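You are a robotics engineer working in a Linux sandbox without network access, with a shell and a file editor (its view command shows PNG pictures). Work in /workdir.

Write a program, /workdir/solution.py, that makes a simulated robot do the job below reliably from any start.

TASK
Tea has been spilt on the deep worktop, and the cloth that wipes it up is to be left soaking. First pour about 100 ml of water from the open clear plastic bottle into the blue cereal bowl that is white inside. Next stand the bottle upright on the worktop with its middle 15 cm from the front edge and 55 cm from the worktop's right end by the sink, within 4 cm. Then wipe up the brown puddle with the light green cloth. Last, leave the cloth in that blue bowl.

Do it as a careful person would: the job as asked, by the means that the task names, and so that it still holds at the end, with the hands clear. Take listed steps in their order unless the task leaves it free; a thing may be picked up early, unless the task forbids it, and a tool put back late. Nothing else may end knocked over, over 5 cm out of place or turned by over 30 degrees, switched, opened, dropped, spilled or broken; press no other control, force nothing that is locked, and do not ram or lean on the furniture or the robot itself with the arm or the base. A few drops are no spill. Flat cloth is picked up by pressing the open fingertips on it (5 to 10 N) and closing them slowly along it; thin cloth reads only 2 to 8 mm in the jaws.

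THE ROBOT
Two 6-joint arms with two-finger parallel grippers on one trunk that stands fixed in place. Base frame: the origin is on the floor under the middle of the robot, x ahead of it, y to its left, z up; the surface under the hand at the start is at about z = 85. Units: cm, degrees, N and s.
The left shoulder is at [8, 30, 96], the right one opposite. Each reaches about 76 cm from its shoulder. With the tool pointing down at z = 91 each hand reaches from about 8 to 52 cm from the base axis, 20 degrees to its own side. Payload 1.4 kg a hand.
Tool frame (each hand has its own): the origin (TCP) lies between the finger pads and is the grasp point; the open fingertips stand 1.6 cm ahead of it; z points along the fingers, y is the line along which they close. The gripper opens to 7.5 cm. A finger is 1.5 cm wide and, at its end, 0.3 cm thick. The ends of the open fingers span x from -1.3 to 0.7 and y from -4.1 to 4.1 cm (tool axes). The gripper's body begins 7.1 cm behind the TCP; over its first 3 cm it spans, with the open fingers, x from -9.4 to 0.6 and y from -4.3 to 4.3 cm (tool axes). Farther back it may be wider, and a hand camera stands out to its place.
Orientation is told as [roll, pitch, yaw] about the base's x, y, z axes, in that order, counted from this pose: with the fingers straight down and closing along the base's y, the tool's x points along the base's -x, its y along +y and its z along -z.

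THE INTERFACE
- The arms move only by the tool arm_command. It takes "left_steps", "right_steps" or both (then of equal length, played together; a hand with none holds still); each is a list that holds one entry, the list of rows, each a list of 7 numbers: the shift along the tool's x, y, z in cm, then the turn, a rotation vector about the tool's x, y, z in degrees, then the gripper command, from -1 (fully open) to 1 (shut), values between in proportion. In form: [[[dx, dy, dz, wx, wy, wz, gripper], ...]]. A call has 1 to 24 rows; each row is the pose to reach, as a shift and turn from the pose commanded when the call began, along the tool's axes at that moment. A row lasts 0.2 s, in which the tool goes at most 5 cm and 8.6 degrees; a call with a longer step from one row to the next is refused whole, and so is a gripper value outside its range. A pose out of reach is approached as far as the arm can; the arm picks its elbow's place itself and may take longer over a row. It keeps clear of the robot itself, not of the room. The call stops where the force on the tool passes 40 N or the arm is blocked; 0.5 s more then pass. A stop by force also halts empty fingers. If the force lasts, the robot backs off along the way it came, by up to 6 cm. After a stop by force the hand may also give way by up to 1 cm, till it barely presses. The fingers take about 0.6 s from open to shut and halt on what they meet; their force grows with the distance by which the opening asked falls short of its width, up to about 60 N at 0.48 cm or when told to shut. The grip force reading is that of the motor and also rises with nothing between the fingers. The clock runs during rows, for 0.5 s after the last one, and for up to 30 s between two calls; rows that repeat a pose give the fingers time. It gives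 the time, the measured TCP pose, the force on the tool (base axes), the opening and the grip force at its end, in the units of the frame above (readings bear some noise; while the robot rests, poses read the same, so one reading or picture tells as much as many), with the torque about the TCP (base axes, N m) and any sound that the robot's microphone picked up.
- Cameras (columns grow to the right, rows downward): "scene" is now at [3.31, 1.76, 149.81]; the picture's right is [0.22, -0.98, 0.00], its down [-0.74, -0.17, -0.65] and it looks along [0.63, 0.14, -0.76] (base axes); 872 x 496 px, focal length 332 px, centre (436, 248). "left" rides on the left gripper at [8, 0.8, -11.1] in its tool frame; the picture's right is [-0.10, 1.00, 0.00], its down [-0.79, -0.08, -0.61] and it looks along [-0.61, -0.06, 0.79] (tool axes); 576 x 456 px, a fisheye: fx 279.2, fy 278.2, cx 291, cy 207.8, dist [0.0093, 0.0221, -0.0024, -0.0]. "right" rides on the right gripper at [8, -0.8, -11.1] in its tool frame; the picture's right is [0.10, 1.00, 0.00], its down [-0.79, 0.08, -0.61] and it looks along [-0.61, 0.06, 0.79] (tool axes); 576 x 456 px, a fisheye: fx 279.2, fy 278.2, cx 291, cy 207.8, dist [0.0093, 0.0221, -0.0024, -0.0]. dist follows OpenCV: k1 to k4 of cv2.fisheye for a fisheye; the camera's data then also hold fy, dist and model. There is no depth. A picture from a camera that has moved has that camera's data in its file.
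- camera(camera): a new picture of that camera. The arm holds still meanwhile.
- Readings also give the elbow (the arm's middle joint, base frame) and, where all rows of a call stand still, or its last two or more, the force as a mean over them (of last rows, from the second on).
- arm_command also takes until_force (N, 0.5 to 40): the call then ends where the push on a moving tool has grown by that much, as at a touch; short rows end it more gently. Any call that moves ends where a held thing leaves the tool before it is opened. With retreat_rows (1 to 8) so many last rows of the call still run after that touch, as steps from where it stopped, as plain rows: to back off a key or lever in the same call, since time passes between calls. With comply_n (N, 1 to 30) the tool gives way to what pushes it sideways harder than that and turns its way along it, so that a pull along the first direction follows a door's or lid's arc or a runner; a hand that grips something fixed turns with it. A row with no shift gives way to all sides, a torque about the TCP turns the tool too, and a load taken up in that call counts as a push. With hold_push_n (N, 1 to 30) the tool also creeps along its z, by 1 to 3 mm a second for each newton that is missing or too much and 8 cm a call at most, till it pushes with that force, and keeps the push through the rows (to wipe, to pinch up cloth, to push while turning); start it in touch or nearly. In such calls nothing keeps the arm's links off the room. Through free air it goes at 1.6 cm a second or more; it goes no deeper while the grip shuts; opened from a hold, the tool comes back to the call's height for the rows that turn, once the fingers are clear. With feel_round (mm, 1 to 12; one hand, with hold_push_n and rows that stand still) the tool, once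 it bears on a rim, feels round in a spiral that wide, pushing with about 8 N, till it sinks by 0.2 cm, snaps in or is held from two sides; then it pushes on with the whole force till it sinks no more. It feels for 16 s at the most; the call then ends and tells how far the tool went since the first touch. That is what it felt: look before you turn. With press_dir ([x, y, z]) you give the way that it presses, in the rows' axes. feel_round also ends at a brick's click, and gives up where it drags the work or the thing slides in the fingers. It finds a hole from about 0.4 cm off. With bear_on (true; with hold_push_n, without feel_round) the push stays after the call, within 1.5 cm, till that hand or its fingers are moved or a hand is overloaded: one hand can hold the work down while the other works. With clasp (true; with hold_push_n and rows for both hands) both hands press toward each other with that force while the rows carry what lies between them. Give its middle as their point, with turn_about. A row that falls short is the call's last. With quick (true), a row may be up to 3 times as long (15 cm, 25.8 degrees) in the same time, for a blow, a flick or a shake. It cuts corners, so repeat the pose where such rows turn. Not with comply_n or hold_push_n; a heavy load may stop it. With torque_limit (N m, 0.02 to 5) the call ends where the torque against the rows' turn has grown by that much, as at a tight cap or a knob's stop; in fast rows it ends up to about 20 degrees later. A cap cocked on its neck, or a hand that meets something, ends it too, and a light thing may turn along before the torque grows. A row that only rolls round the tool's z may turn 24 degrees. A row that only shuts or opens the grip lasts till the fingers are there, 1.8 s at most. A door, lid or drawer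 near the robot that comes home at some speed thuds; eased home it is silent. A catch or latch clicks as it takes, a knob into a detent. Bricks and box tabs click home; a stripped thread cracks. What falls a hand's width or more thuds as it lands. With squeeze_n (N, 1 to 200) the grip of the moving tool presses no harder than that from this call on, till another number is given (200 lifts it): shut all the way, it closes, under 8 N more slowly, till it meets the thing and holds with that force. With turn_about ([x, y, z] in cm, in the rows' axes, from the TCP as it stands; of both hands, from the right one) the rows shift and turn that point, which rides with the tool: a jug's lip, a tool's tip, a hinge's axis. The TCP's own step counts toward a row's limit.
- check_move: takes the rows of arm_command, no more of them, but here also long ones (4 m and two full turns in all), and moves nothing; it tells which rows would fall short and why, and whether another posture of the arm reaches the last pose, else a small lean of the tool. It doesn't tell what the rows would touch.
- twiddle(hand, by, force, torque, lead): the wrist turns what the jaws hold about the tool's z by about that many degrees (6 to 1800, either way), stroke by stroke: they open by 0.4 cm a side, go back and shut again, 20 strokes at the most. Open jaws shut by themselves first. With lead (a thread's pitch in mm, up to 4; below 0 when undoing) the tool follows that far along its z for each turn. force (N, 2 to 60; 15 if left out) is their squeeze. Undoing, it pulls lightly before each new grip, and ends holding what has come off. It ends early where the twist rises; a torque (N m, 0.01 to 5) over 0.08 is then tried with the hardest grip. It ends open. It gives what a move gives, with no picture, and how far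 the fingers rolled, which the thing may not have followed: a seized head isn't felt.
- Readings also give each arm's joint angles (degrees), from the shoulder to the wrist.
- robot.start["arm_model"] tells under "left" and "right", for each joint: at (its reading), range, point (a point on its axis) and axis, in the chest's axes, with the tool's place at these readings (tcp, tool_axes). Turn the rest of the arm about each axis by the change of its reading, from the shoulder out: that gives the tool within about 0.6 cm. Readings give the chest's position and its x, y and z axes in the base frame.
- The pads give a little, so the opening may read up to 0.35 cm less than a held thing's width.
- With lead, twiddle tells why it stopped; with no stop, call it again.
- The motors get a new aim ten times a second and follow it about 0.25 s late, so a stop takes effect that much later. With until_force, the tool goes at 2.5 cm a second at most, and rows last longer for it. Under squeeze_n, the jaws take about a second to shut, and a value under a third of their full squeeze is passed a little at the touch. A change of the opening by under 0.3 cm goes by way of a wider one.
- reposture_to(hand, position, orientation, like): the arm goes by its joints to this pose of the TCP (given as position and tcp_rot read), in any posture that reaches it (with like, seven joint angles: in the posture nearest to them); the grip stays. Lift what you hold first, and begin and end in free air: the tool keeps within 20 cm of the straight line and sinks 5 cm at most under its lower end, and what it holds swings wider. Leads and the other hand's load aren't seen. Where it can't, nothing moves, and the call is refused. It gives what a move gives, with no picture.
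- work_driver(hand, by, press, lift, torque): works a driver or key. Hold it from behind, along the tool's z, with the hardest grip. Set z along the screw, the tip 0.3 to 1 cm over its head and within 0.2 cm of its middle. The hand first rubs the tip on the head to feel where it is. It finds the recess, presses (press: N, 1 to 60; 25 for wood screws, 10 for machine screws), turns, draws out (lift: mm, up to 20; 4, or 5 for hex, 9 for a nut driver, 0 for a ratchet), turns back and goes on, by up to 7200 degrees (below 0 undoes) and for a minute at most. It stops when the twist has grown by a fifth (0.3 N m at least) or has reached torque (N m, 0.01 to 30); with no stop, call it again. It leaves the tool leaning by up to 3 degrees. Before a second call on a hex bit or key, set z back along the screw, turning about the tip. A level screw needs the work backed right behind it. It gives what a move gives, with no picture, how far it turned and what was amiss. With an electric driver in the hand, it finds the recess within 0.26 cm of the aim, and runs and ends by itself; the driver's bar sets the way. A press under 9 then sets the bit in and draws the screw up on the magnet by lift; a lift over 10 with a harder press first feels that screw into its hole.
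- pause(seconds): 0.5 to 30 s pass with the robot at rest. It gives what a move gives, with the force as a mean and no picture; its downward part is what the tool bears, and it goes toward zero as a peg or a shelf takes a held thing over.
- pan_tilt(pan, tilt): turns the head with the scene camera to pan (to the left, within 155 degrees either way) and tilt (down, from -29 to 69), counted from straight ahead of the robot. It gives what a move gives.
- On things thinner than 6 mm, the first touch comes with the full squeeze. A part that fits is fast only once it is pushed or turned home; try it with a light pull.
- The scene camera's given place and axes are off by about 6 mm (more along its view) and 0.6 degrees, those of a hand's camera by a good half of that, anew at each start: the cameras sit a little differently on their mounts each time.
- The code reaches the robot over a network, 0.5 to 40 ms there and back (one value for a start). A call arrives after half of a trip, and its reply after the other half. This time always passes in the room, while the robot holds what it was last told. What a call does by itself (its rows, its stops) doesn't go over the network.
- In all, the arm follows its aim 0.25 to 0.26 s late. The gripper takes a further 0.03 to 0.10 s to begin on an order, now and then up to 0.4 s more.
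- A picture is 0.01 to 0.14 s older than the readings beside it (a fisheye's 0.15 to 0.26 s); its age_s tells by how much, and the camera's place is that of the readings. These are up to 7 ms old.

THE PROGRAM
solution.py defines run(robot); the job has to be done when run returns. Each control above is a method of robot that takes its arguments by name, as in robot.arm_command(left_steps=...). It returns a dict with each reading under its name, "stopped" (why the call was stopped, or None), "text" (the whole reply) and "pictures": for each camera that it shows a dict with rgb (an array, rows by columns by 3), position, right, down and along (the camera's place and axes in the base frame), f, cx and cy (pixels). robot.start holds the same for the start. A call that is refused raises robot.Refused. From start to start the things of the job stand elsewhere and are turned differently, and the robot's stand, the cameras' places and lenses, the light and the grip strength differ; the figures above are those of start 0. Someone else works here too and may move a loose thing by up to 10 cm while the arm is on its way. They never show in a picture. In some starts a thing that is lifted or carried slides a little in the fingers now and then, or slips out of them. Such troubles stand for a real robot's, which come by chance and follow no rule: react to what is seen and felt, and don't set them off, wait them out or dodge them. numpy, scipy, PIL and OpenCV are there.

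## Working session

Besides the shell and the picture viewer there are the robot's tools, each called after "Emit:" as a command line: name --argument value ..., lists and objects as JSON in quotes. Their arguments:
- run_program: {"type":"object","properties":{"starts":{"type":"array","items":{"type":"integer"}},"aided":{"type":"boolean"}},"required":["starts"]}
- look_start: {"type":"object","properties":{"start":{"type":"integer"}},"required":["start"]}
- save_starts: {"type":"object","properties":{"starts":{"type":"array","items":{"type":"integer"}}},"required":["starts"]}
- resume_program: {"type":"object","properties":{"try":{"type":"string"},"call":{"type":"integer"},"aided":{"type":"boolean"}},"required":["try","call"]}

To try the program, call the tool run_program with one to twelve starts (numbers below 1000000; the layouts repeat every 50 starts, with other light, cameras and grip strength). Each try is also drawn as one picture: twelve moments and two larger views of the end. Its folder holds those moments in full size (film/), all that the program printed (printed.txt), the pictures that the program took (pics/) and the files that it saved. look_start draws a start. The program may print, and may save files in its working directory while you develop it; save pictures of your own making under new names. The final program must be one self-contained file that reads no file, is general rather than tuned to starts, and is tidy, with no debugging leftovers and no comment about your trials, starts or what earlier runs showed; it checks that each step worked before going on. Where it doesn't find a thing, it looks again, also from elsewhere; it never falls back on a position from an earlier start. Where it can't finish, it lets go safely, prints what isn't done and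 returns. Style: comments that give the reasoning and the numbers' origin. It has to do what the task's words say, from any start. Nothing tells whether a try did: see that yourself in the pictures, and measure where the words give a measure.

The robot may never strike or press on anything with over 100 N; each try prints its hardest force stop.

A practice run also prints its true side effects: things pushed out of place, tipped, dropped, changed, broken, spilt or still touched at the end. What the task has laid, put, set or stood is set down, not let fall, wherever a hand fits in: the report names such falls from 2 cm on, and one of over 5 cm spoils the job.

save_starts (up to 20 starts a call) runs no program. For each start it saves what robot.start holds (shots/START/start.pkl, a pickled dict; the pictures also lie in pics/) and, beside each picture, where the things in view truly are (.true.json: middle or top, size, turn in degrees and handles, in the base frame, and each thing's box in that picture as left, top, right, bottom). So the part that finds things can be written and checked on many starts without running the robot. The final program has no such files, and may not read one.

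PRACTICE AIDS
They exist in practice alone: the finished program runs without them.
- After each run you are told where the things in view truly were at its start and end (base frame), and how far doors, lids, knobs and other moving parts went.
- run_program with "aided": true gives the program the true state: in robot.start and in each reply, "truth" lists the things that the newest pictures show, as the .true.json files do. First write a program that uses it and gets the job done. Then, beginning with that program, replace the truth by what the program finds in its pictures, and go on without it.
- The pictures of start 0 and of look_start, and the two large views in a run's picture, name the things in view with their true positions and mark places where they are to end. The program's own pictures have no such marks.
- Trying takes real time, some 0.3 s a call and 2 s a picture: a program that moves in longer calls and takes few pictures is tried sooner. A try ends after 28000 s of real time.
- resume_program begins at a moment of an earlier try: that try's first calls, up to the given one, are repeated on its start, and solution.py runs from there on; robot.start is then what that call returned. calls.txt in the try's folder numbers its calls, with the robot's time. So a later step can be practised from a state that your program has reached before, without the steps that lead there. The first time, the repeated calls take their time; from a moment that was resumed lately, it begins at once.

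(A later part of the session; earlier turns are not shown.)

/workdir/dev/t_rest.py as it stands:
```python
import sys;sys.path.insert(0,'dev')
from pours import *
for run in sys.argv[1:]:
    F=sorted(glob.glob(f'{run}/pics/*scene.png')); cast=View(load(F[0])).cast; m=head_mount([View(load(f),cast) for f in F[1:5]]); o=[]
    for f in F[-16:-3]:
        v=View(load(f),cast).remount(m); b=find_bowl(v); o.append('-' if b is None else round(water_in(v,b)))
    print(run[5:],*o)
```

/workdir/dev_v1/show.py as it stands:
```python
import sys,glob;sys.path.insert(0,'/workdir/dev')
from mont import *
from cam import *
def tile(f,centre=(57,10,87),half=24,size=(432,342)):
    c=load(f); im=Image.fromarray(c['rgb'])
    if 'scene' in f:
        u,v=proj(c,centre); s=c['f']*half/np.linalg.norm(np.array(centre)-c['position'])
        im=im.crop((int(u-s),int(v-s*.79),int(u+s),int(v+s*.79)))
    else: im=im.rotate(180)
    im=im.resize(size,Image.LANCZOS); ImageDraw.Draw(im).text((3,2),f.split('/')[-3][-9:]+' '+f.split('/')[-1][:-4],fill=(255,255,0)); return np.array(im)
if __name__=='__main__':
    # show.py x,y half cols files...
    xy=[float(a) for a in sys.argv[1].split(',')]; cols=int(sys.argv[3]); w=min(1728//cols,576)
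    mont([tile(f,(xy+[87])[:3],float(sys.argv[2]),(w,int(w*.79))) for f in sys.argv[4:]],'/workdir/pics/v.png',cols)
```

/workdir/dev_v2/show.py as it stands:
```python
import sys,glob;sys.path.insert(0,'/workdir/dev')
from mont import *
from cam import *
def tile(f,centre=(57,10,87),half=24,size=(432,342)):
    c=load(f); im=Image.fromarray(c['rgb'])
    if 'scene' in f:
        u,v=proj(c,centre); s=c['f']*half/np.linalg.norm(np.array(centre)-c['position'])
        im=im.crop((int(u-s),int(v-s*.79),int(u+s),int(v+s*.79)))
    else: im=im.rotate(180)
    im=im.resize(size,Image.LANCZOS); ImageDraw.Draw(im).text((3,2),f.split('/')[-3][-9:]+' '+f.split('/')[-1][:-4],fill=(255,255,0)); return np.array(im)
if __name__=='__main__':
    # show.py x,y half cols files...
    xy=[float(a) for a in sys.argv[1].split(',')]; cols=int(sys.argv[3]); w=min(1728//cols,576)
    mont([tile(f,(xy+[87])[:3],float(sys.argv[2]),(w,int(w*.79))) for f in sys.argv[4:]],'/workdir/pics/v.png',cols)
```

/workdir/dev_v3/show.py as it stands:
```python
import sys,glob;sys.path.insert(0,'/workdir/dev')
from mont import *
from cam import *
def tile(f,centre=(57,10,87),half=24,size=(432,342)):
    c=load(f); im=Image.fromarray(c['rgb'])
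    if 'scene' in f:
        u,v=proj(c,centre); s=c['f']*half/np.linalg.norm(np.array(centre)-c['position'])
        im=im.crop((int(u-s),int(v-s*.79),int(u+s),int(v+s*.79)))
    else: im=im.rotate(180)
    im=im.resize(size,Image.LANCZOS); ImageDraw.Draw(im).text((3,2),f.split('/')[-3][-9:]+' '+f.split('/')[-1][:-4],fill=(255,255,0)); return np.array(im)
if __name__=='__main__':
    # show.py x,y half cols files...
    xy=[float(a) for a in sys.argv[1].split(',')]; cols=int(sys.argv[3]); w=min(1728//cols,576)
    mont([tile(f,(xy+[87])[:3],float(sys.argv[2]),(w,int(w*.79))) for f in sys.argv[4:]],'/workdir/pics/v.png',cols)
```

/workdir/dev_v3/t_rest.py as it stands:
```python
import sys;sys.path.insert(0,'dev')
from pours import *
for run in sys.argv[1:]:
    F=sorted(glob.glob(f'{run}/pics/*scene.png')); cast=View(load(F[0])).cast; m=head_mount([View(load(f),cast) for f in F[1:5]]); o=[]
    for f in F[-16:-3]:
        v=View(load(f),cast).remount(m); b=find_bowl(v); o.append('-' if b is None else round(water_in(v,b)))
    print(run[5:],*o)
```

Emit:
run_program --starts '[38,39,40,41,42,43,44,45,46,47,48,49]'

```text
start 38: the program ran to its end; ended at 144 s after 161 calls; force stops 0; side effects: none; picture: runs/023_start38/film.png
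truly, at the start (base frame, cm): water bottle middle [65.4, -22.1, 95.6], turned 41.0 degrees; cereal bowl middle [50.9, -6.4, 88.4], turned -4.0 degrees; deep worktop top [70.0, 4.0, 85.0], turned -90.0 degrees; light green cloth middle [62.8, 19.9, 86.2], its own corners [[66.5, 27.6, 85.4], [70.4, 21.4, 85.3], [66.4, 24.2, 86.7], [68.8, 26.0, 85.3]], 31% lying open; mug middle [62.5, -37.5, 89.7], turned 110.0 degrees; lid middle [38.0, -5.0, 85.6], turned -90.0 degrees; teaspoon middle [63.5, -48.5, 85.7], turned -5.0 degrees; bin handle middle [68.6, 43.0, 94.6], turned to -0.0 degrees (shut 0.0, open 147.0); bin pedal middle [70.3, 43.0, 87.1], turned to -0.0 degrees (shut 0.0, open 7.0); top left drawer middle [53.1, 54.0, 68.3], slid to 0.0 (shut 0.0, open 42.0); milk jug middle [73.5, -42.5, 90.0], turned 10.0 degrees; kitchen scale tare button middle [75.9, -34.0, 86.9], slid to -0.0 (shut 0.0, open 0.2); top right drawer middle [53.1, 2.0, 68.3], slid to 0.0 (shut 0.0, open 42.0); bin liner middle [75.9, 42.8, 102.0]; measuring jug middle [63.5, -63.5, 92.2], turned -90.0 degrees; pedal bin middle [78.5, 43.0, 98.6], turned -90.0 degrees
truly, at the end (base frame, cm): water bottle middle [44.9, -20.7, 95.6], turned 52.0 degrees; cereal bowl middle [50.9, -6.4, 88.4], turned -4.0 degrees; deep worktop top [70.0, 4.0, 85.0], turned -90.0 degrees; light green cloth middle [50.6, -5.7, 88.7], its own corners [[53.9, -5.2, 86.1], [56.1, -7.9, 88.2], [54.2, -3.6, 89.5], [54.9, -4.4, 87.3]], 18% lying open; mug middle [62.5, -37.5, 89.7], turned 110.0 degrees; bin handle middle [68.6, 43.0, 94.6], turned to -0.0 degrees (shut 0.0, open 147.0); teaspoon middle [63.5, -48.5, 85.7], turned -5.0 degrees; measuring jug middle [63.5, -63.5, 92.2], turned -90.0 degrees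; bin pedal middle [70.3, 43.0, 87.1], turned to -0.0 degrees (shut 0.0, open 7.0); top left drawer middle [53.1, 54.0, 68.3], slid to 0.0 (shut 0.0, open 42.0); milk jug middle [73.5, -42.5, 90.0], turned 10.0 degrees; bin liner middle [75.9, 42.8, 102.0]; lid middle [38.0, -5.0, 85.6], turned -90.0 degrees; pedal bin middle [78.5, 43.0, 98.6], turned -90.0 degrees; spray bottle middle [63.5, 73.5, 98.5], turned -110.0 degrees
truly, parts that move: bin handle turns from 0 (shut) to 147 (open) degrees: -0 at the start, -0 to -0 on the way, -0 at the end; bin pedal turns from 0 (shut) to 7 (open) degrees: -0 at the start, -0 to -0 on the way, -0 at the end; top left drawer slides from 0 (shut) to 420 (open) mm: 0 at the start, 0 to 0 on the way, 0 at the end; kitchen scale tare button slides from 0 (shut) to 2 (open) mm: -0 at the start, -0 to -0 on the way, -0 at the end; top right drawer slides from 0 (shut) to 420 (open) mm: 0 at the start, 0 to 0 on the way, 0 at the end; kettle switch turns from 0 (shut) to 14 (open) degrees: 0 at the start, 0 to 0 on the way, 0 at the end; soap dispenser pump slides from 0 (shut) to 13 (open) mm: -0 at the start, -0 to -0 on the way, -0 at the end; pedal bin lid turns from 0 (shut) to 76 (open) degrees: -0 at the start, -0 to -0 on the way, -0 at the end
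Done, with 103 ml in the bowl.

start 39: the program ran to its end; ended at 174 s after 191 calls; force stops 0; side effects: none; picture: runs/023_start39/film.png
truly, at the start (base frame, cm): water bottle middle [60.9, -22.0, 95.6], turned 94.0 degrees; cereal bowl middle [63.0, -4.6, 88.4], turned 130.0 degrees; deep worktop top [75.0, 4.0, 85.0], turned -90.0 degrees; light green cloth middle [67.8, 19.9, 86.2], its own corners [[71.5, 27.6, 85.4], [75.4, 21.4, 85.3], [71.4, 24.2, 86.7], [73.8, 26.0, 85.3]], 31% lying open; lid middle [43.0, -5.0, 85.6], turned -90.0 degrees; mug middle [67.5, -37.5, 89.7], turned 110.0 degrees; teaspoon middle [68.5, -48.5, 85.7], turned -5.0 degrees; top left drawer middle [58.1, 54.0, 68.3], slid to 0.0 (shut 0.0, open 42.0); bin handle middle [73.6, 43.0, 94.6], turned to -0.0 degrees (shut 0.0, open 147.0); bin pedal middle [75.3, 43.0, 87.1], turned to -0.0 degrees (shut 0.0, open 7.0); top right drawer middle [58.1, 2.0, 68.3], slid to 0.0 (shut 0.0, open 42.0); milk jug middle [78.5, -42.5, 90.0], turned 10.0 degrees; measuring jug middle [68.5, -63.5, 92.2], turned -90.0 degrees; bin liner middle [80.9, 42.8, 102.0]
truly, at the end (base frame, cm): water bottle middle [49.7, -20.5, 95.6], turned 93.0 degrees; cereal bowl middle [63.0, -4.6, 88.4], turned 130.0 degrees; deep worktop top [75.0, 4.0, 85.0], turned -90.0 degrees; light green cloth middle [62.8, -4.0, 88.7], its own corners [[66.5, -5.5, 86.5], [68.7, -5.4, 88.7], [66.5, -1.3, 89.3], [67.0, -3.6, 87.0]], 18% lying open; mug middle [67.5, -37.5, 89.7], turned 110.0 degrees; bin handle middle [73.6, 43.0, 94.6], turned to -0.0 degrees (shut 0.0, open 147.0); top left drawer middle [58.1, 54.0, 68.3], slid to 0.0 (shut 0.0, open 42.0); teaspoon middle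 [68.5, -48.5, 85.7], turned -5.0 degrees; measuring jug middle [68.5, -63.5, 92.2], turned -90.0 degrees; bin pedal middle [75.3, 43.0, 87.1], turned to -0.0 degrees (shut 0.0, open 7.0); lid middle [43.0, -5.0, 85.6], turned -90.0 degrees
truly, parts that move: top left drawer slides from 0 (shut) to 420 (open) mm: 0 at the start, 0 to 0 on the way, 0 at the end; bin handle turns from 0 (shut) to 147 (open) degrees: -0 at the start, -0 to -0 on the way, -0 at the end; bin pedal turns from 0 (shut) to 7 (open) degrees: -0 at the start, -0 to -0 on the way, -0 at the end; top right drawer slides from 0 (shut) to 420 (open) mm: 0 at the start, 0 to 0 on the way, 0 at the end; soap dispenser pump slides from 0 (shut) to 13 (open) mm: -0 at the start, -0 to -0 on the way, -0 at the end; kettle switch turns from 0 (shut) to 14 (open) degrees: 0 at the start, 0 to 0 on the way, 0 at the end; kitchen scale tare button slides from 0 (shut) to 2 (open) mm: -0 at the start, -0 to -0 on the way, -0 at the end; pedal bin lid turns from 0 (shut) to 76 (open) degrees: -0 at the start, -0 to -0 on the way, -0 at the end
Setback: the bottle is not in the jaws.
Done, with 104 ml in the bowl.

start 40: the program ran to its end; ended at 163 s after 186 calls; force stops 0; side effects: none; picture: runs/023_start40/film.png
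truly, at the start (base frame, cm): water bottle middle [57.8, -32.5, 95.6], turned 171.0 degrees; cereal bowl middle [59.6, -7.4, 88.4], turned 131.0 degrees; deep worktop top [75.0, -6.0, 85.0], turned -90.0 degrees; light green cloth middle [67.8, 9.9, 86.2], its own corners [[71.5, 17.6, 85.4], [75.4, 11.4, 85.3], [71.4, 14.2, 86.7], [73.8, 16.0, 85.3]], 31% lying open; top left drawer middle [58.1, 44.0, 68.3], slid to 0.0 (shut 0.0, open 42.0); bin handle middle [73.6, 33.0, 94.6], turned to -0.0 degrees (shut 0.0, open 147.0); bin pedal middle [75.3, 33.0, 87.1], turned to -0.0 degrees (shut 0.0, open 7.0); mug middle [67.5, -47.5, 89.7], turned 110.0 degrees; teaspoon middle [68.5, -58.5, 85.7], turned -5.0 degrees; measuring jug middle [68.5, -73.5, 92.2], turned -90.0 degrees; bin liner middle [80.9, 32.8, 102.0]; pedal bin middle [83.5, 33.0, 98.6], turned -90.0 degrees; lid middle [43.0, -15.0, 85.6], turned -90.0 degrees; spray bottle middle [68.5, 63.5, 98.5], turned -110.0 degrees; bench cupboard door middle [38.9, -58.8, 45.3], turned to 0.0 degrees (shut 0.0, open 105.0)
truly, at the end (base frame, cm): water bottle middle [50.0, -29.4, 95.6], turned 167.0 degrees; cereal bowl middle [59.6, -7.4, 88.4], turned 131.0 degrees; deep worktop top [75.0, -6.0, 85.0], turned -90.0 degrees; light green cloth middle [59.4, -6.9, 88.7], its own corners [[61.4, -4.8, 86.1], [66.0, -6.8, 90.9], [62.3, -3.5, 88.5], [62.9, -5.7, 86.6]], 19% lying open; lid middle [43.0, -15.0, 85.6], turned -90.0 degrees; mug middle [67.5, -47.5, 89.7], turned 110.0 degrees; top left drawer middle [58.1, 44.0, 68.3], slid to 0.0 (shut 0.0, open 42.0); bin handle middle [73.6, 33.0, 94.6], turned to -0.0 degrees (shut 0.0, open 147.0); spray bottle middle [68.5, 63.5, 98.5], turned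 -110.0 degrees; bin pedal middle [75.3, 33.0, 87.1], turned to -0.0 degrees (shut 0.0, open 7.0); teaspoon middle [68.5, -58.5, 85.7], turned -5.0 degrees
truly, parts that move: top left drawer slides from 0 (shut) to 420 (open) mm: 0 at the start, 0 to 0 on the way, 0 at the end; bin handle turns from 0 (shut) to 147 (open) degrees: -0 at the start, -0 to -0 on the way, -0 at the end; bin pedal turns from 0 (shut) to 7 (open) degrees: -0 at the start, -0 to -0 on the way, -0 at the end; bench cupboard door turns from 0 (shut) to 105 (open) degrees: 0 at the start, 0 to 0 on the way, 0 at the end; top right drawer slides from 0 (shut) to 420 (open) mm: 0 at the start, 0 to 0 on the way, 0 at the end; soap dispenser pump slides from 0 (shut) to 13 (open) mm: -0 at the start, -0 to -0 on the way, -0 at the end; kettle switch turns from 0 (shut) to 14 (open) degrees: 0 at the start, 0 to 0 on the way, 0 at the end; kitchen scale tare button slides from 0 (shut) to 2 (open) mm: -0 at the start, -0 to -0 on the way, -0 at the end
Done, with 101 ml in the bowl.

start 41: the program ran to its end; ended at 172 s after 209 calls; force stops 0; side effects: none; picture: runs/023_start41/film.png
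truly, at the start (base frame, cm): water bottle middle [76.6, -24.5, 95.6], turned 169.0 degrees; cereal bowl middle [66.2, -2.0, 88.4], turned 5.0 degrees; deep worktop top [80.0, 4.0, 85.0], turned -90.0 degrees; light green cloth middle [72.8, 19.9, 86.2], its own corners [[76.5, 27.6, 85.4], [80.4, 21.4, 85.3], [76.4, 24.2, 86.7], [78.8, 26.0, 85.3]], 31% lying open; lid middle [48.0, -5.0, 85.6], turned -90.0 degrees; mug middle [72.5, -37.5, 89.7], turned 110.0 degrees; top left drawer middle [63.1, 54.0, 68.3], slid to 0.0 (shut 0.0, open 42.0); teaspoon middle [73.5, -48.5, 85.7], turned -5.0 degrees; bin handle middle [78.6, 43.0, 94.6], turned to -0.0 degrees (shut 0.0, open 147.0); top right drawer middle [63.1, 2.0, 68.3], slid to 0.0 (shut 0.0, open 42.0); bin pedal middle [80.3, 43.0, 87.1], turned to -0.0 degrees (shut 0.0, open 7.0); milk jug middle [83.5, -42.5, 90.0], turned 10.0 degrees
truly, at the end (base frame, cm): water bottle middle [55.0, -20.2, 95.6], turned 176.0 degrees; cereal bowl middle [66.1, -1.9, 88.4], turned 3.0 degrees; deep worktop top [80.0, 4.0, 85.0], turned -90.0 degrees; light green cloth middle [66.9, -1.5, 88.5], its own corners [[70.4, -1.3, 87.2], [73.0, -2.7, 92.4], [69.8, 1.7, 90.2], [71.1, 0.0, 88.2]], 17% lying open; mug middle [72.5, -37.5, 89.7], turned 110.0 degrees; top left drawer middle [63.1, 54.0, 68.3], slid to 0.0 (shut 0.0, open 42.0); bin handle middle [78.6, 43.0, 94.6], turned to -0.0 degrees (shut 0.0, open 147.0); lid middle [48.0, -5.0, 85.6], turned -90.0 degrees
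truly, parts that move: top left drawer slides from 0 (shut) to 420 (open) mm: 0 at the start, 0 to 0 on the way, 0 at the end; bin handle turns from 0 (shut) to 147 (open) degrees: -0 at the start, -0 to -0 on the way, -0 at the end; top right drawer slides from 0 (shut) to 420 (open) mm: 0 at the start, 0 to 0 on the way, 0 at the end; bin pedal turns from 0 (shut) to 7 (open) degrees: -0 at the start, -0 to -0 on the way, -0 at the end; soap dispenser pump slides from 0 (shut) to 13 (open) mm: -0 at the start, -0 to -0 on the way, -0 at the end; kettle switch turns from 0 (shut) to 14 (open) degrees: 0 at the start, 0 to 0 on the way, 0 at the end; kitchen scale tare button slides from 0 (shut) to 2 (open) mm: -0 at the start, -0 to -0 on the way, -0 at the end; kettle lid turns from 0 (shut) to 82 (open) degrees: -0 at the start, -0 to -0 on the way, -0 at the end
Done, with 100 ml in the bowl.

start 42: the program ran to its end; ended at 151 s after 173 calls; force stops 0; side effects: none; picture: runs/023_start42/film.png
truly, at the start (base frame, cm): water bottle middle [54.9, -21.3, 95.6], turned -120.0 degrees; cereal bowl middle [51.4, -3.2, 88.4], turned -133.0 degrees; deep worktop top [70.0, -1.0, 85.0], turned -90.0 degrees; light green cloth middle [62.8, 14.9, 86.2], its own corners [[66.5, 22.6, 85.4], [70.4, 16.4, 85.3], [66.4, 19.2, 86.7], [68.8, 21.0, 85.3]], 31% lying open; lid middle [38.0, -10.0, 85.6], turned -90.0 degrees; mug middle [62.5, -42.5, 89.7], turned 110.0 degrees; bin handle middle [68.6, 38.0, 94.6], turned to -0.0 degrees (shut 0.0, open 147.0); top left drawer middle [53.1, 49.0, 68.3], slid to 0.0 (shut 0.0, open 42.0); bin pedal middle [70.3, 38.0, 87.1], turned to -0.0 degrees (shut 0.0, open 7.0); teaspoon middle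 [63.5, -53.5, 85.7], turned -5.0 degrees; top right drawer middle [53.1, -3.0, 68.3], slid to 0.0 (shut 0.0, open 42.0); milk jug middle [73.5, -47.5, 90.0], turned 10.0 degrees; kitchen scale tare button middle [75.9, -39.0, 86.9], slid to -0.0 (shut 0.0, open 0.2); bin liner middle [75.9, 37.8, 102.0]; pedal bin middle [78.5, 38.0, 98.6], turned -90.0 degrees; soap dispenser middle [79.0, -12.5, 91.8], turned 0.0 degrees
truly, at the end (base frame, cm): water bottle middle [44.5, -25.2, 95.6], turned -124.0 degrees; cereal bowl middle [51.4, -3.2, 88.4], turned -133.0 degrees; deep worktop top [70.0, -1.0, 85.0], turned -90.0 degrees; light green cloth middle [51.1, -2.5, 88.7], its own corners [[54.3, -1.8, 86.1], [56.7, -4.2, 88.1], [54.1, 0.0, 89.4], [55.2, -0.4, 87.5]], 18% lying open; mug middle [62.5, -42.5, 89.7], turned 110.0 degrees; bin handle middle [68.6, 38.0, 94.6], turned to -0.0 degrees (shut 0.0, open 147.0); top left drawer middle [53.1, 49.0, 68.3], slid to 0.0 (shut 0.0, open 42.0); teaspoon middle [63.5, -53.5, 85.7], turned -5.0 degrees; bin pedal middle [70.3, 38.0, 87.1], turned to -0.0 degrees (shut 0.0, open 7.0); lid middle [38.0, -10.0, 85.6], turned -90.0 degrees; measuring jug middle [63.5, -68.5, 92.2], turned -90.0 degrees; spray bottle middle [63.5, 68.5, 98.5], turned -110.0 degrees; bin liner middle [75.9, 37.8, 102.0]; milk jug middle [73.5, -47.5, 90.0], turned 10.0 degrees; pedal bin middle [78.5, 38.0, 98.6], turned -90.0 degrees
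truly, parts that move: bin handle turns from 0 (shut) to 147 (open) degrees: -0 at the start, -0 to -0 on the way, -0 at the end; top left drawer slides from 0 (shut) to 420 (open) mm: 0 at the start, 0 to 0 on the way, 0 at the end; bin pedal turns from 0 (shut) to 7 (open) degrees: -0 at the start, -0 to -0 on the way, -0 at the end; top right drawer slides from 0 (shut) to 420 (open) mm: 0 at the start, 0 to 0 on the way, 0 at the end; kitchen scale tare button slides from 0 (shut) to 2 (open) mm: -0 at the start, -0 to -0 on the way, -0 at the end; soap dispenser pump slides from 0 (shut) to 13 (open) mm: -0 at the start, -0 to -0 on the way, -0 at the end; pedal bin lid turns from 0 (shut) to 76 (open) degrees: -0 at the start, -0 to -0 on the way, -0 at the end; middle right drawer slides from 0 (shut) to 420 (open) mm: 0 at the start, 0 to 0 on the way, 0 at the end
Done, with 103 ml in the bowl.

start 43: the program ran to its end; ended at 155 s after 179 calls; force stops 0; side effects: none; picture: runs/023_start43/film.png
truly, at the start (base frame, cm): water bottle middle [59.2, -25.5, 95.6], turned 177.0 degrees; cereal bowl middle [49.6, -4.9, 88.4], turned -93.0 degrees; deep worktop top [70.0, 4.0, 85.0], turned -90.0 degrees; light green cloth middle [62.8, 19.9, 86.2], its own corners [[66.5, 27.6, 85.4], [70.4, 21.4, 85.3], [66.4, 24.2, 86.7], [68.8, 26.0, 85.3]], 31% lying open; mug middle [62.5, -37.5, 89.7], turned 110.0 degrees; lid middle [38.0, -5.0, 85.6], turned -90.0 degrees; bin handle middle [68.6, 43.0, 94.6], turned to -0.0 degrees (shut 0.0, open 147.0); teaspoon middle [63.5, -48.5, 85.7], turned -5.0 degrees; bin pedal middle [70.3, 43.0, 87.1], turned to -0.0 degrees (shut 0.0, open 7.0); top left drawer middle [53.1, 54.0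, 68.3], slid to 0.0 (shut 0.0, open 42.0); milk jug middle [73.5, -42.5, 90.0], turned 10.0 degrees; kitchen scale tare button middle [75.9, -34.0, 86.9], slid to -0.0 (shut 0.0, open 0.2); top right drawer middle [53.1, 2.0, 68.3], slid to 0.0 (shut 0.0, open 42.0); bin liner middle [75.9, 42.8, 102.0]; pedal bin middle [78.5, 43.0, 98.6], turned -90.0 degrees; measuring jug middle [63.5, -63.5, 92.2], turned -90.0 degrees
truly, at the end (base frame, cm): water bottle middle [45.5, -20.4, 95.6], turned -174.0 degrees; cereal bowl middle [49.6, -4.9, 88.4], turned -93.0 degrees; deep worktop top [70.0, 4.0, 85.0], turned -90.0 degrees; light green cloth middle [49.2, -4.1, 88.8], its own corners [[53.0, -4.4, 86.4], [55.2, -6.5, 88.8], [52.3, -2.3, 89.2], [53.8, -2.5, 87.5]], 18% lying open; mug middle [62.5, -37.5, 89.7], turned 110.0 degrees; bin handle middle [68.6, 43.0, 94.6], turned to -0.0 degrees (shut 0.0, open 147.0); teaspoon middle [63.5, -48.5, 85.7], turned -5.0 degrees; measuring jug middle [63.5, -63.5, 92.2], turned -90.0 degrees; top left drawer middle [53.1, 54.0, 68.3], slid to 0.0 (shut 0.0, open 42.0); bin pedal middle [70.3, 43.0, 87.1], turned to -0.0 degrees (shut 0.0, open 7.0); milk jug middle [73.5, -42.5, 90.0], turned 10.0 degrees; bin liner middle [75.9, 42.8, 102.0]; lid middle [38.0, -5.0, 85.6], turned -90.0 degrees; pedal bin middle [78.5, 43.0, 98.6], turned -90.0 degrees; spray bottle middle [63.5, 73.5, 98.5], turned -110.0 degrees
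truly, parts that move: bin handle turns from 0 (shut) to 147 (open) degrees: -0 at the start, -0 to -0 on the way, -0 at the end; bin pedal turns from 0 (shut) to 7 (open) degrees: -0 at the start, -0 to -0 on the way, -0 at the end; top left drawer slides from 0 (shut) to 420 (open) mm: 0 at the start, 0 to 0 on the way, 0 at the end; kitchen scale tare button slides from 0 (shut) to 2 (open) mm: -0 at the start, -0 to -0 on the way, -0 at the end; top right drawer slides from 0 (shut) to 420 (open) mm: 0 at the start, 0 to 0 on the way, 0 at the end; kettle switch turns from 0 (shut) to 14 (open) degrees: 0 at the start, 0 to 0 on the way, 0 at the end; soap dispenser pump slides from 0 (shut) to 13 (open) mm: -0 at the start, -0 to -0 on the way, -0 at the end; pedal bin lid turns from 0 (shut) to 76 (open) degrees: -0 at the start, -0 to -0 on the way, -0 at the end
Done, with 103 ml in the bowl.

start 44: the program ran to its end; ended at 151 s after 172 calls; force stops 0; side effects: none; picture: runs/023_start44/film.png
truly, at the start (base frame, cm): water bottle middle [67.4, -14.2, 95.6], turned -41.0 degrees; cereal bowl middle [54.0, -3.0, 88.4], turned -90.0 degrees; deep worktop top [75.0, -1.0, 85.0], turned -90.0 degrees; light green cloth middle [67.8, 14.9, 86.2], its own corners [[71.5, 22.6, 85.4], [75.4, 16.4, 85.3], [71.4, 19.2, 86.7], [73.8, 21.0, 85.3]], 31% lying open; lid middle [43.0, -10.0, 85.6], turned -90.0 degrees; mug middle [67.5, -42.5, 89.7], turned 110.0 degrees; top left drawer middle [58.1, 49.0, 68.3], slid to 0.0 (shut 0.0, open 42.0); bin handle middle [73.6, 38.0, 94.6], turned to -0.0 degrees (shut 0.0, open 147.0); bin pedal middle [75.3, 38.0, 87.1], turned to -0.0 degrees (shut 0.0, open 7.0); top right drawer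 middle [58.1, -3.0, 68.3], slid to 0.0 (shut 0.0, open 42.0); teaspoon middle [68.5, -53.5, 85.7], turned -5.0 degrees; milk jug middle [78.5, -47.5, 90.0], turned 10.0 degrees; kitchen scale tare button middle [80.9, -39.0, 86.9], slid to -0.0 (shut 0.0, open 0.2); bin liner middle [80.9, 37.8, 102.0]; pedal bin middle [83.5, 38.0, 98.6], turned -90.0 degrees
truly, at the end (base frame, cm): water bottle middle [50.3, -25.0, 95.6], turned -49.0 degrees; cereal bowl middle [54.0, -3.0, 88.4], turned -90.0 degrees; deep worktop top [75.0, -1.0, 85.0], turned -90.0 degrees; light green cloth middle [53.6, -2.4, 88.7], its own corners [[56.1, -0.6, 86.1], [60.0, -2.9, 89.4], [56.6, 0.7, 89.2], [56.7, -0.3, 86.7]], 18% lying open; mug middle [67.5, -42.5, 89.7], turned 110.0 degrees; lid middle [43.0, -10.0, 85.6], turned -90.0 degrees; top left drawer middle [58.1, 49.0, 68.3], slid to 0.0 (shut 0.0, open 42.0); bin handle middle [73.6, 38.0, 94.6], turned to -0.0 degrees (shut 0.0, open 147.0); teaspoon middle [68.5, -53.5, 85.7], turned -5.0 degrees; bin pedal middle [75.3, 38.0, 87.1], turned to -0.0 degrees (shut 0.0, open 7.0); measuring jug middle [68.5, -68.5, 92.2], turned -90.0 degrees; spray bottle middle [68.5, 68.5, 98.5], turned -110.0 degrees
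truly, parts that move: top left drawer slides from 0 (shut) to 420 (open) mm: 0 at the start, 0 to 0 on the way, 0 at the end; bin handle turns from 0 (shut) to 147 (open) degrees: -0 at the start, -0 to -0 on the way, -0 at the end; bin pedal turns from 0 (shut) to 7 (open) degrees: -0 at the start, -0 to -0 on the way, -0 at the end; top right drawer slides from 0 (shut) to 420 (open) mm: 0 at the start, 0 to 0 on the way, 0 at the end; kitchen scale tare button slides from 0 (shut) to 2 (open) mm: -0 at the start, -0 to -0 on the way, -0 at the end; soap dispenser pump slides from 0 (shut) to 13 (open) mm: -0 at the start, -0 to -0 on the way, -0 at the end; pedal bin lid turns from 0 (shut) to 76 (open) degrees: -0 at the start, -0 to -0 on the way, -0 at the end; spray bottle trigger turns from 0 (shut) to 20 (open) degrees: -0 at the start, -0 to -0 on the way, -0 at the end
Done, with 103 ml in the bowl.

start 45: the program ran to its end; ended at 146 s after 170 calls; force stops 0; side effects: none; picture: runs/023_start45/film.png
truly, at the start (base frame, cm): water bottle middle [63.8, -9.3, 95.6], turned 90.0 degrees; cereal bowl middle [61.7, 4.9, 88.4], turned 86.0 degrees; deep worktop top [70.0, 4.0, 85.0], turned -90.0 degrees; light green cloth middle [62.8, 19.9, 86.2], its own corners [[66.5, 27.6, 85.4], [70.4, 21.4, 85.3], [66.4, 24.2, 86.7], [68.8, 26.0, 85.3]], 31% lying open; mug middle [62.5, -37.5, 89.7], turned 110.0 degrees; lid middle [38.0, -5.0, 85.6], turned -90.0 degrees; teaspoon middle [63.5, -48.5, 85.7], turned -5.0 degrees; bin handle middle [68.6, 43.0, 94.6], turned to -0.0 degrees (shut 0.0, open 147.0); bin pedal middle [70.3, 43.0, 87.1], turned to -0.0 degrees (shut 0.0, open 7.0); top left drawer middle [53.1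, 54.0, 68.3], slid to 0.0 (shut 0.0, open 42.0); milk jug middle [73.5, -42.5, 90.0], turned 10.0 degrees; kitchen scale tare button middle [75.9, -34.0, 86.9], slid to -0.0 (shut 0.0, open 0.2); top right drawer middle [53.1, 2.0, 68.3], slid to 0.0 (shut 0.0, open 42.0); bin liner middle [75.9, 42.8, 102.0]; measuring jug middle [63.5, -63.5, 92.2], turned -90.0 degrees; pedal bin middle [78.5, 43.0, 98.6], turned -90.0 degrees
truly, at the end (base frame, cm): water bottle middle [44.9, -20.3, 95.6], turned 85.0 degrees; cereal bowl middle [61.7, 4.9, 88.4], turned 86.0 degrees; light green cloth middle [61.3, 5.3, 88.6], its own corners [[65.6, 6.1, 87.0], [68.0, 5.6, 90.3], [64.1, 8.4, 89.7], [65.7, 7.9, 87.8]], 18% lying open; mug middle [62.5, -37.5, 89.7], turned 110.0 degrees; bin handle middle [68.6, 43.0, 94.6], turned to -0.0 degrees (shut 0.0, open 147.0); teaspoon middle [63.5, -48.5, 85.7], turned -5.0 degrees; measuring jug middle [63.5, -63.5, 92.2], turned -90.0 degrees; top left drawer middle [53.1, 54.0, 68.3], slid to 0.0 (shut 0.0, open 42.0); bin pedal middle [70.3, 43.0, 87.1], turned to -0.0 degrees (shut 0.0, open 7.0); bin liner middle [75.9, 42.8, 102.0]; milk jug middle [73.5, -42.5, 90.0], turned 10.0 degrees; lid middle [38.0, -5.0, 85.6], turned -90.0 degrees; pedal bin middle [78.5, 43.0, 98.6], turned -90.0 degrees; spray bottle middle [63.5, 73.5, 98.5], turned -110.0 degrees
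truly, parts that move: bin handle turns from 0 (shut) to 147 (open) degrees: -0 at the start, -0 to -0 on the way, -0 at the end; bin pedal turns from 0 (shut) to 7 (open) degrees: -0 at the start, -0 to -0 on the way, -0 at the end; top left drawer slides from 0 (shut) to 420 (open) mm: 0 at the start, 0 to 0 on the way, 0 at the end; kitchen scale tare button slides from 0 (shut) to 2 (open) mm: -0 at the start, -0 to -0 on the way, -0 at the end; top right drawer slides from 0 (shut) to 420 (open) mm: 0 at the start, 0 to 0 on the way, 0 at the end; kettle switch turns from 0 (shut) to 14 (open) degrees: 0 at the start, 0 to 0 on the way, 0 at the end; soap dispenser pump slides from 0 (shut) to 13 (open) mm: -0 at the start, -0 to -0 on the way, -0 at the end; pedal bin lid turns from 0 (shut) to 76 (open) degrees: -0 at the start, -0 to -0 on the way, -0 at the end
Done, with 102 ml in the bowl.

start 46: the program ran to its end; ended at 182 s after 195 calls; force stops 0; side effects: none; picture: runs/023_start46/film.png
truly, at the start (base frame, cm): water bottle middle [61.1, -24.6, 95.6], turned -142.0 degrees; cereal bowl middle [66.6, 0.1, 88.4], turned 88.0 degrees; deep worktop top [75.0, -1.0, 85.0], turned -90.0 degrees; light green cloth middle [67.8, 14.9, 86.2], its own corners [[71.5, 22.6, 85.4], [75.4, 16.4, 85.3], [71.4, 19.2, 86.7], [73.8, 21.0, 85.3]], 31% lying open; lid middle [43.0, -10.0, 85.6], turned -90.0 degrees; mug middle [67.5, -42.5, 89.7], turned 110.0 degrees; top left drawer middle [58.1, 49.0, 68.3], slid to 0.0 (shut 0.0, open 42.0); bin handle middle [73.6, 38.0, 94.6], turned to -0.0 degrees (shut 0.0, open 147.0); bin pedal middle [75.3, 38.0, 87.1], turned to -0.0 degrees (shut 0.0, open 7.0); top right drawer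 middle [58.1, -3.0, 68.3], slid to 0.0 (shut 0.0, open 42.0); teaspoon middle [68.5, -53.5, 85.7], turned -5.0 degrees; milk jug middle [78.5, -47.5, 90.0], turned 10.0 degrees; kitchen scale tare button middle [80.9, -39.0, 86.9], slid to -0.0 (shut 0.0, open 0.2); bin liner middle [80.9, 37.8, 102.0]; pedal bin middle [83.5, 38.0, 98.6], turned -90.0 degrees
truly, at the end (base frame, cm): water bottle middle [49.4, -24.6, 95.6], turned -140.0 degrees; cereal bowl middle [66.6, 0.1, 88.4], turned 88.0 degrees; deep worktop top [75.0, -1.0, 85.0], turned -90.0 degrees; light green cloth middle [66.4, 0.2, 88.9], its own corners [[69.9, 1.9, 86.6], [72.8, -0.6, 90.0], [69.1, 3.0, 89.7], [70.4, 3.8, 88.0]], 18% lying open; mug middle [67.5, -42.5, 89.7], turned 110.0 degrees; lid middle [43.0, -10.0, 85.6], turned -90.0 degrees; top left drawer middle [58.1, 49.0, 68.3], slid to 0.0 (shut 0.0, open 42.0); bin handle middle [73.6, 38.0, 94.6], turned to -0.0 degrees (shut 0.0, open 147.0); teaspoon middle [68.5, -53.5, 85.7], turned -5.0 degrees; bin pedal middle [75.3, 38.0, 87.1], turned to -0.0 degrees (shut 0.0, open 7.0); measuring jug middle [68.5, -68.5, 92.2], turned -90.0 degrees; spray bottle middle [68.5, 68.5, 98.5], turned -110.0 degrees
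truly, parts that move: top left drawer slides from 0 (shut) to 420 (open) mm: 0 at the start, 0 to 0 on the way, 0 at the end; bin handle turns from 0 (shut) to 147 (open) degrees: -0 at the start, -0 to -0 on the way, -0 at the end; bin pedal turns from 0 (shut) to 7 (open) degrees: -0 at the start, -0 to -0 on the way, -0 at the end; top right drawer slides from 0 (shut) to 420 (open) mm: 0 at the start, 0 to 0 on the way, 0 at the end; kitchen scale tare button slides from 0 (shut) to 2 (open) mm: -0 at the start, -0 to -0 on the way, -0 at the end; soap dispenser pump slides from 0 (shut) to 13 (open) mm: -0 at the start, -0 to -0 on the way, -0 at the end; kettle switch turns from 0 (shut) to 14 (open) degrees: 0 at the start, 0 to 0 on the way, 0 at the end; pedal bin lid turns from 0 (shut) to 76 (open) degrees: -0 at the start, -0 to -0 on the way, -0 at the end
Setback: stopped in row 8 (left hand): the held thing left the tool; the commanded pose is now the measured one.
Done, with 100 ml in the bowl.

start 47: the program ran to its end; ended at 150 s after 179 calls; force stops 0; side effects: none; picture: runs/023_start47/film.png
truly, at the start (base frame, cm): water bottle middle [72.0, -26.2, 95.6], turned 60.0 degrees; cereal bowl middle [61.8, -2.6, 88.4], turned 114.0 degrees; deep worktop top [80.0, -1.0, 85.0], turned -90.0 degrees; light green cloth middle [72.8, 14.9, 86.2], its own corners [[76.5, 22.6, 85.4], [80.4, 16.4, 85.3], [76.4, 19.2, 86.7], [78.8, 21.0, 85.3]], 31% lying open; lid middle [48.0, -10.0, 85.6], turned -90.0 degrees; mug middle [72.5, -42.5, 89.7], turned 110.0 degrees; top left drawer middle [63.1, 49.0, 68.3], slid to 0.0 (shut 0.0, open 42.0); bin handle middle [78.6, 38.0, 94.6], turned to -0.0 degrees (shut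 0.0, open 147.0); top right drawer middle [63.1, -3.0, 68.3], slid to 0.0 (shut 0.0, open 42.0); bin pedal middle [80.3, 38.0, 87.1], turned to -0.0 degrees (shut 0.0, open 7.0); teaspoon middle [73.5, -53.5, 85.7], turned -5.0 degrees
truly, at the end (base frame, cm): water bottle middle [54.9, -25.4, 95.6], turned 56.0 degrees; cereal bowl middle [61.8, -2.6, 88.4], turned 114.0 degrees; deep worktop top [80.0, -1.0, 85.0], turned -90.0 degrees; light green cloth middle [61.9, -2.2, 88.6], its own corners [[65.0, -2.0, 86.1], [68.7, -2.9, 92.0], [64.9, 1.2, 89.6], [65.6, -0.7, 87.1]], 18% lying open; lid middle [48.0, -10.0, 85.6], turned -90.0 degrees; top left drawer middle [63.1, 49.0, 68.3], slid to 0.0 (shut 0.0, open 42.0); mug middle [72.5, -42.5, 89.7], turned 110.0 degrees; bin handle middle [78.6, 38.0, 94.6], turned to -0.0 degrees (shut 0.0, open 147.0)
truly, parts that move: top left drawer slides from 0 (shut) to 420 (open) mm: 0 at the start, 0 to 0 on the way, 0 at the end; bin handle turns from 0 (shut) to 147 (open) degrees: -0 at the start, -0 to -0 on the way, -0 at the end; top right drawer slides from 0 (shut) to 420 (open) mm: 0 at the start, 0 to 0 on the way, 0 at the end; bin pedal turns from 0 (shut) to 7 (open) degrees: -0 at the start, -0 to -0 on the way, -0 at the end; soap dispenser pump slides from 0 (shut) to 13 (open) mm: -0 at the start, -0 to -0 on the way, -0 at the end; kettle switch turns from 0 (shut) to 14 (open) degrees: 0 at the start, 0 to 0 on the way, 0 at the end; kitchen scale tare button slides from 0 (shut) to 2 (open) mm: -0 at the start, -0 to -0 on the way, -0 at the end; kettle lid turns from 0 (shut) to 82 (open) degrees: -0 at the start, -0 to -0 on the way, -0 at the end
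Done, with 98 ml in the bowl.

start 48: the program ran to its end; ended at 188 s after 197 calls; force stops 0; side effects: none; picture: runs/023_start48/film.png
truly, at the start (base frame, cm): water bottle middle [68.7, -25.3, 95.6], turned -33.0 degrees; cereal bowl middle [61.3, -5.2, 88.4], turned 48.0 degrees; deep worktop top [75.0, -1.0, 85.0], turned -90.0 degrees; light green cloth middle [67.8, 14.9, 86.2], its own corners [[71.5, 22.6, 85.4], [75.4, 16.4, 85.3], [71.4, 19.2, 86.7], [73.8, 21.0, 85.3]], 31% lying open; lid middle [43.0, -10.0, 85.6], turned -90.0 degrees; mug middle [67.5, -42.5, 89.7], turned 110.0 degrees; top left drawer middle [58.1, 49.0, 68.3], slid to 0.0 (shut 0.0, open 42.0); bin handle middle [73.6, 38.0, 94.6], turned to -0.0 degrees (shut 0.0, open 147.0); bin pedal middle [75.3, 38.0, 87.1], turned to -0.0 degrees (shut 0.0, open 7.0); top right drawer middle [58.1, -3.0, 68.3], slid to 0.0 (shut 0.0, open 42.0); teaspoon middle [68.5, -53.5, 85.7], turned -5.0 degrees; milk jug middle [78.5, -47.5, 90.0], turned 10.0 degrees; bin liner middle [80.9, 37.8, 102.0]; pedal bin middle [83.5, 38.0, 98.6], turned -90.0 degrees
truly, at the end (base frame, cm): water bottle middle [50.0, -25.3, 95.6], turned -13.0 degrees; cereal bowl middle [61.3, -5.2, 88.4], turned 48.0 degrees; deep worktop top [75.0, -1.0, 85.0], turned -90.0 degrees; light green cloth middle [61.4, -4.6, 88.3], its own corners [[64.9, -3.8, 86.7], [67.8, -5.1, 91.2], [63.8, -2.0, 89.2], [65.3, -2.1, 87.8]], 18% lying open; mug middle [67.5, -42.5, 89.7], turned 110.0 degrees; lid middle [43.0, -10.0, 85.6], turned -90.0 degrees; top left drawer middle [58.1, 49.0, 68.3], slid to 0.0 (shut 0.0, open 42.0); bin handle middle [73.6, 38.0, 94.6], turned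 to -0.0 degrees (shut 0.0, open 147.0); teaspoon middle [68.5, -53.5, 85.7], turned -5.0 degrees; bin pedal middle [75.3, 38.0, 87.1], turned to -0.0 degrees (shut 0.0, open 7.0); measuring jug middle [68.5, -68.5, 92.2], turned -90.0 degrees; spray bottle middle [68.5, 68.5, 98.5], turned -110.0 degrees
truly, parts that move: top left drawer slides from 0 (shut) to 420 (open) mm: 0 at the start, 0 to 0 on the way, 0 at the end; bin handle turns from 0 (shut) to 147 (open) degrees: -0 at the start, -0 to -0 on the way, -0 at the end; bin pedal turns from 0 (shut) to 7 (open) degrees: -0 at the start, -0 to -0 on the way, -0 at the end; top right drawer slides from 0 (shut) to 420 (open) mm: 0 at the start, 0 to 0 on the way, 0 at the end; soap dispenser pump slides from 0 (shut) to 13 (open) mm: -0 at the start, -0 to -0 on the way, -0 at the end; kettle switch turns from 0 (shut) to 14 (open) degrees: 0 at the start, 0 to 0 on the way, 0 at the end; kitchen scale tare button slides from 0 (shut) to 2 (open) mm: -0 at the start, -0 to -0 on the way, -0 at the end; pedal bin lid turns from 0 (shut) to 76 (open) degrees: -0 at the start, -0 to -0 on the way, -0 at the end
Setback: stopped in row 7 (right hand): the held thing left the tool; the commanded pose is now the measured one.
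Done, with 102 ml in the bowl.

start 49: the program ran to its end; ended at 157 s after 164 calls; force stops 0; side effects: none; picture: runs/023_start49/film.png
truly, at the start (base frame, cm): water bottle middle [54.7, -29.4, 95.6], turned -87.0 degrees; cereal bowl middle [59.4, -8.4, 88.4], turned 15.0 degrees; deep worktop top [70.0, -6.0, 85.0], turned -90.0 degrees; light green cloth middle [62.8, 9.9, 86.2], its own corners [[66.5, 17.6, 85.4], [70.4, 11.4, 85.3], [66.4, 14.2, 86.7], [68.8, 16.0, 85.3]], 31% lying open; lid middle [38.0, -15.0, 85.6], turned -90.0 degrees; top left drawer middle [53.1, 44.0, 68.3], slid to 0.0 (shut 0.0, open 42.0); bin handle middle [68.6, 33.0, 94.6], turned to -0.0 degrees (shut 0.0, open 147.0); bin pedal middle [70.3, 33.0, 87.1], turned to -0.0 degrees (shut 0.0, open 7.0); mug middle [62.5, -47.5, 89.7], turned 110.0 degrees; top right drawer middle [53.1, -8.0, 68.3], slid to 0.0 (shut 0.0, open 42.0); bin liner middle [75.9, 32.8, 102.0]; pedal bin middle [78.5, 33.0, 98.6], turned -90.0 degrees; spray bottle middle [63.5, 63.5, 98.5], turned -110.0 degrees
truly, at the end (base frame, cm): water bottle middle [44.2, -30.8, 95.6], turned -92.0 degrees; cereal bowl middle [59.4, -8.4, 88.4], turned 15.0 degrees; deep worktop top [70.0, -6.0, 85.0], turned -90.0 degrees; light green cloth middle [59.7, -7.6, 89.1], its own corners [[62.4, -7.3, 86.1], [65.1, -10.6, 91.7], [62.6, -6.3, 92.2], [63.5, -6.9, 87.2]], 17% lying open; mug middle [62.5, -47.5, 89.7], turned 110.0 degrees; lid middle [38.0, -15.0, 85.6], turned -90.0 degrees; bin handle middle [68.6, 33.0, 94.6], turned to -0.0 degrees (shut 0.0, open 147.0); top left drawer middle [53.1, 44.0, 68.3], slid to 0.0 (shut 0.0, open 42.0); spray bottle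 middle [63.5, 63.5, 98.5], turned -110.0 degrees; bin pedal middle [70.3, 33.0, 87.1], turned to -0.0 degrees (shut 0.0, open 7.0); teaspoon middle [63.5, -58.5, 85.7], turned -5.0 degrees; spray bottle trigger middle [64.8, 66.9, 107.5], turned to -0.0 degrees (shut 0.0, open 20.0); bin liner middle [75.9, 32.8, 102.0]; milk jug middle [73.5, -52.5, 90.0], turned 10.0 degrees; measuring jug middle [63.5, -73.5, 92.2], turned -90.0 degrees; pedal bin middle [78.5, 33.0, 98.6], turned -90.0 degrees
truly, parts that move: top left drawer slides from 0 (shut) to 420 (open) mm: 0 at the start, 0 to 0 on the way, 0 at the end; bin handle turns from 0 (shut) to 147 (open) degrees: -0 at the start, -0 to -0 on the way, -0 at the end; bin pedal turns from 0 (shut) to 7 (open) degrees: -0 at the start, -0 to -0 on the way, -0 at the end; top right drawer slides from 0 (shut) to 420 (open) mm: 0 at the start, 0 to 0 on the way, 0 at the end; soap dispenser pump slides from 0 (shut) to 13 (open) mm: -0 at the start, -0 to -0 on the way, -0 at the end; kitchen scale tare button slides from 0 (shut) to 2 (open) mm: -0 at the start, -0 to -0 on the way, -0 at the end; spray bottle trigger turns from 0 (shut) to 20 (open) degrees: -0 at the start, -0 to -0 on the way, -0 at the end; pedal bin lid turns from 0 (shut) to 76 (open) degrees: -0 at the start, -0 to -0 on the way, -0 at the end
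Setback: stopped in row 7 (left hand): the held thing left the tool; the commanded pose is now the measured one.
Done, with 95 ml in the bowl.
```

```bash
cd /workdir && cmp solution.py dev/final_candidate1.py && echo same; F=""; for d in runs/023_*; do F="$F $(ls $d/pics/*scene.png | tail -1)"; done; echo $F; python3 dev/show.py 52,0 32 4 $F; python3 dev/t_rest.py runs/023_* | cut -c1-100; ls runs/023_start38
```

```text
same
runs/023_start38/pics/174_scene.png runs/023_start39/pics/206_scene.png runs/023_start40/pics/199_scene.png runs/023_start41/pics/225_scene.png runs/023_start42/pics/186_scene.png runs/023_start43/pics/192_scene.png runs/023_start44/pics/185_scene.png runs/023_start45/pics/183_scene.png runs/023_start46/pics/213_scene.png runs/023_start47/pics/194_scene.png runs/023_start48/pics/213_scene.png runs/023_start49/pics/179_scene.png
023_start38 87 84 85 100 98 98 98 98 98 98 98 98 98
023_start39 87 87 102 104 102 104 102 102 102 102 102 104 102
023_start40 84 88 88 105 104 104 104 104 104 104 104 104 104
023_start41 77 92 95 104 102 102 102 102 102 102 102 102 102
023_start42 87 88 92 107 107 107 107 105 107 107 107 105 107
023_start43 84 87 87 102 102 102 102 102 102 100 102 102 102
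023_start44 84 84 85 100 98 98 98 98 98 98 98 98 98
023_start45 87 85 90 104 102 102 102 102 102 104 102 102 102
023_start46 105 104 104 104 104 105 104 104 104 104 104 104 104
023_start47 57 71 80 92 90 92 90 90 90 92 90 90 92
023_start48 85 82 87 104 104 104 104 104 104 104 104 104 102
023_start49 92 92 92 92 92 92 92 92 92 92 92 92 92
calls.txt
film
film.png
pics
printed.txt
solution.py
```

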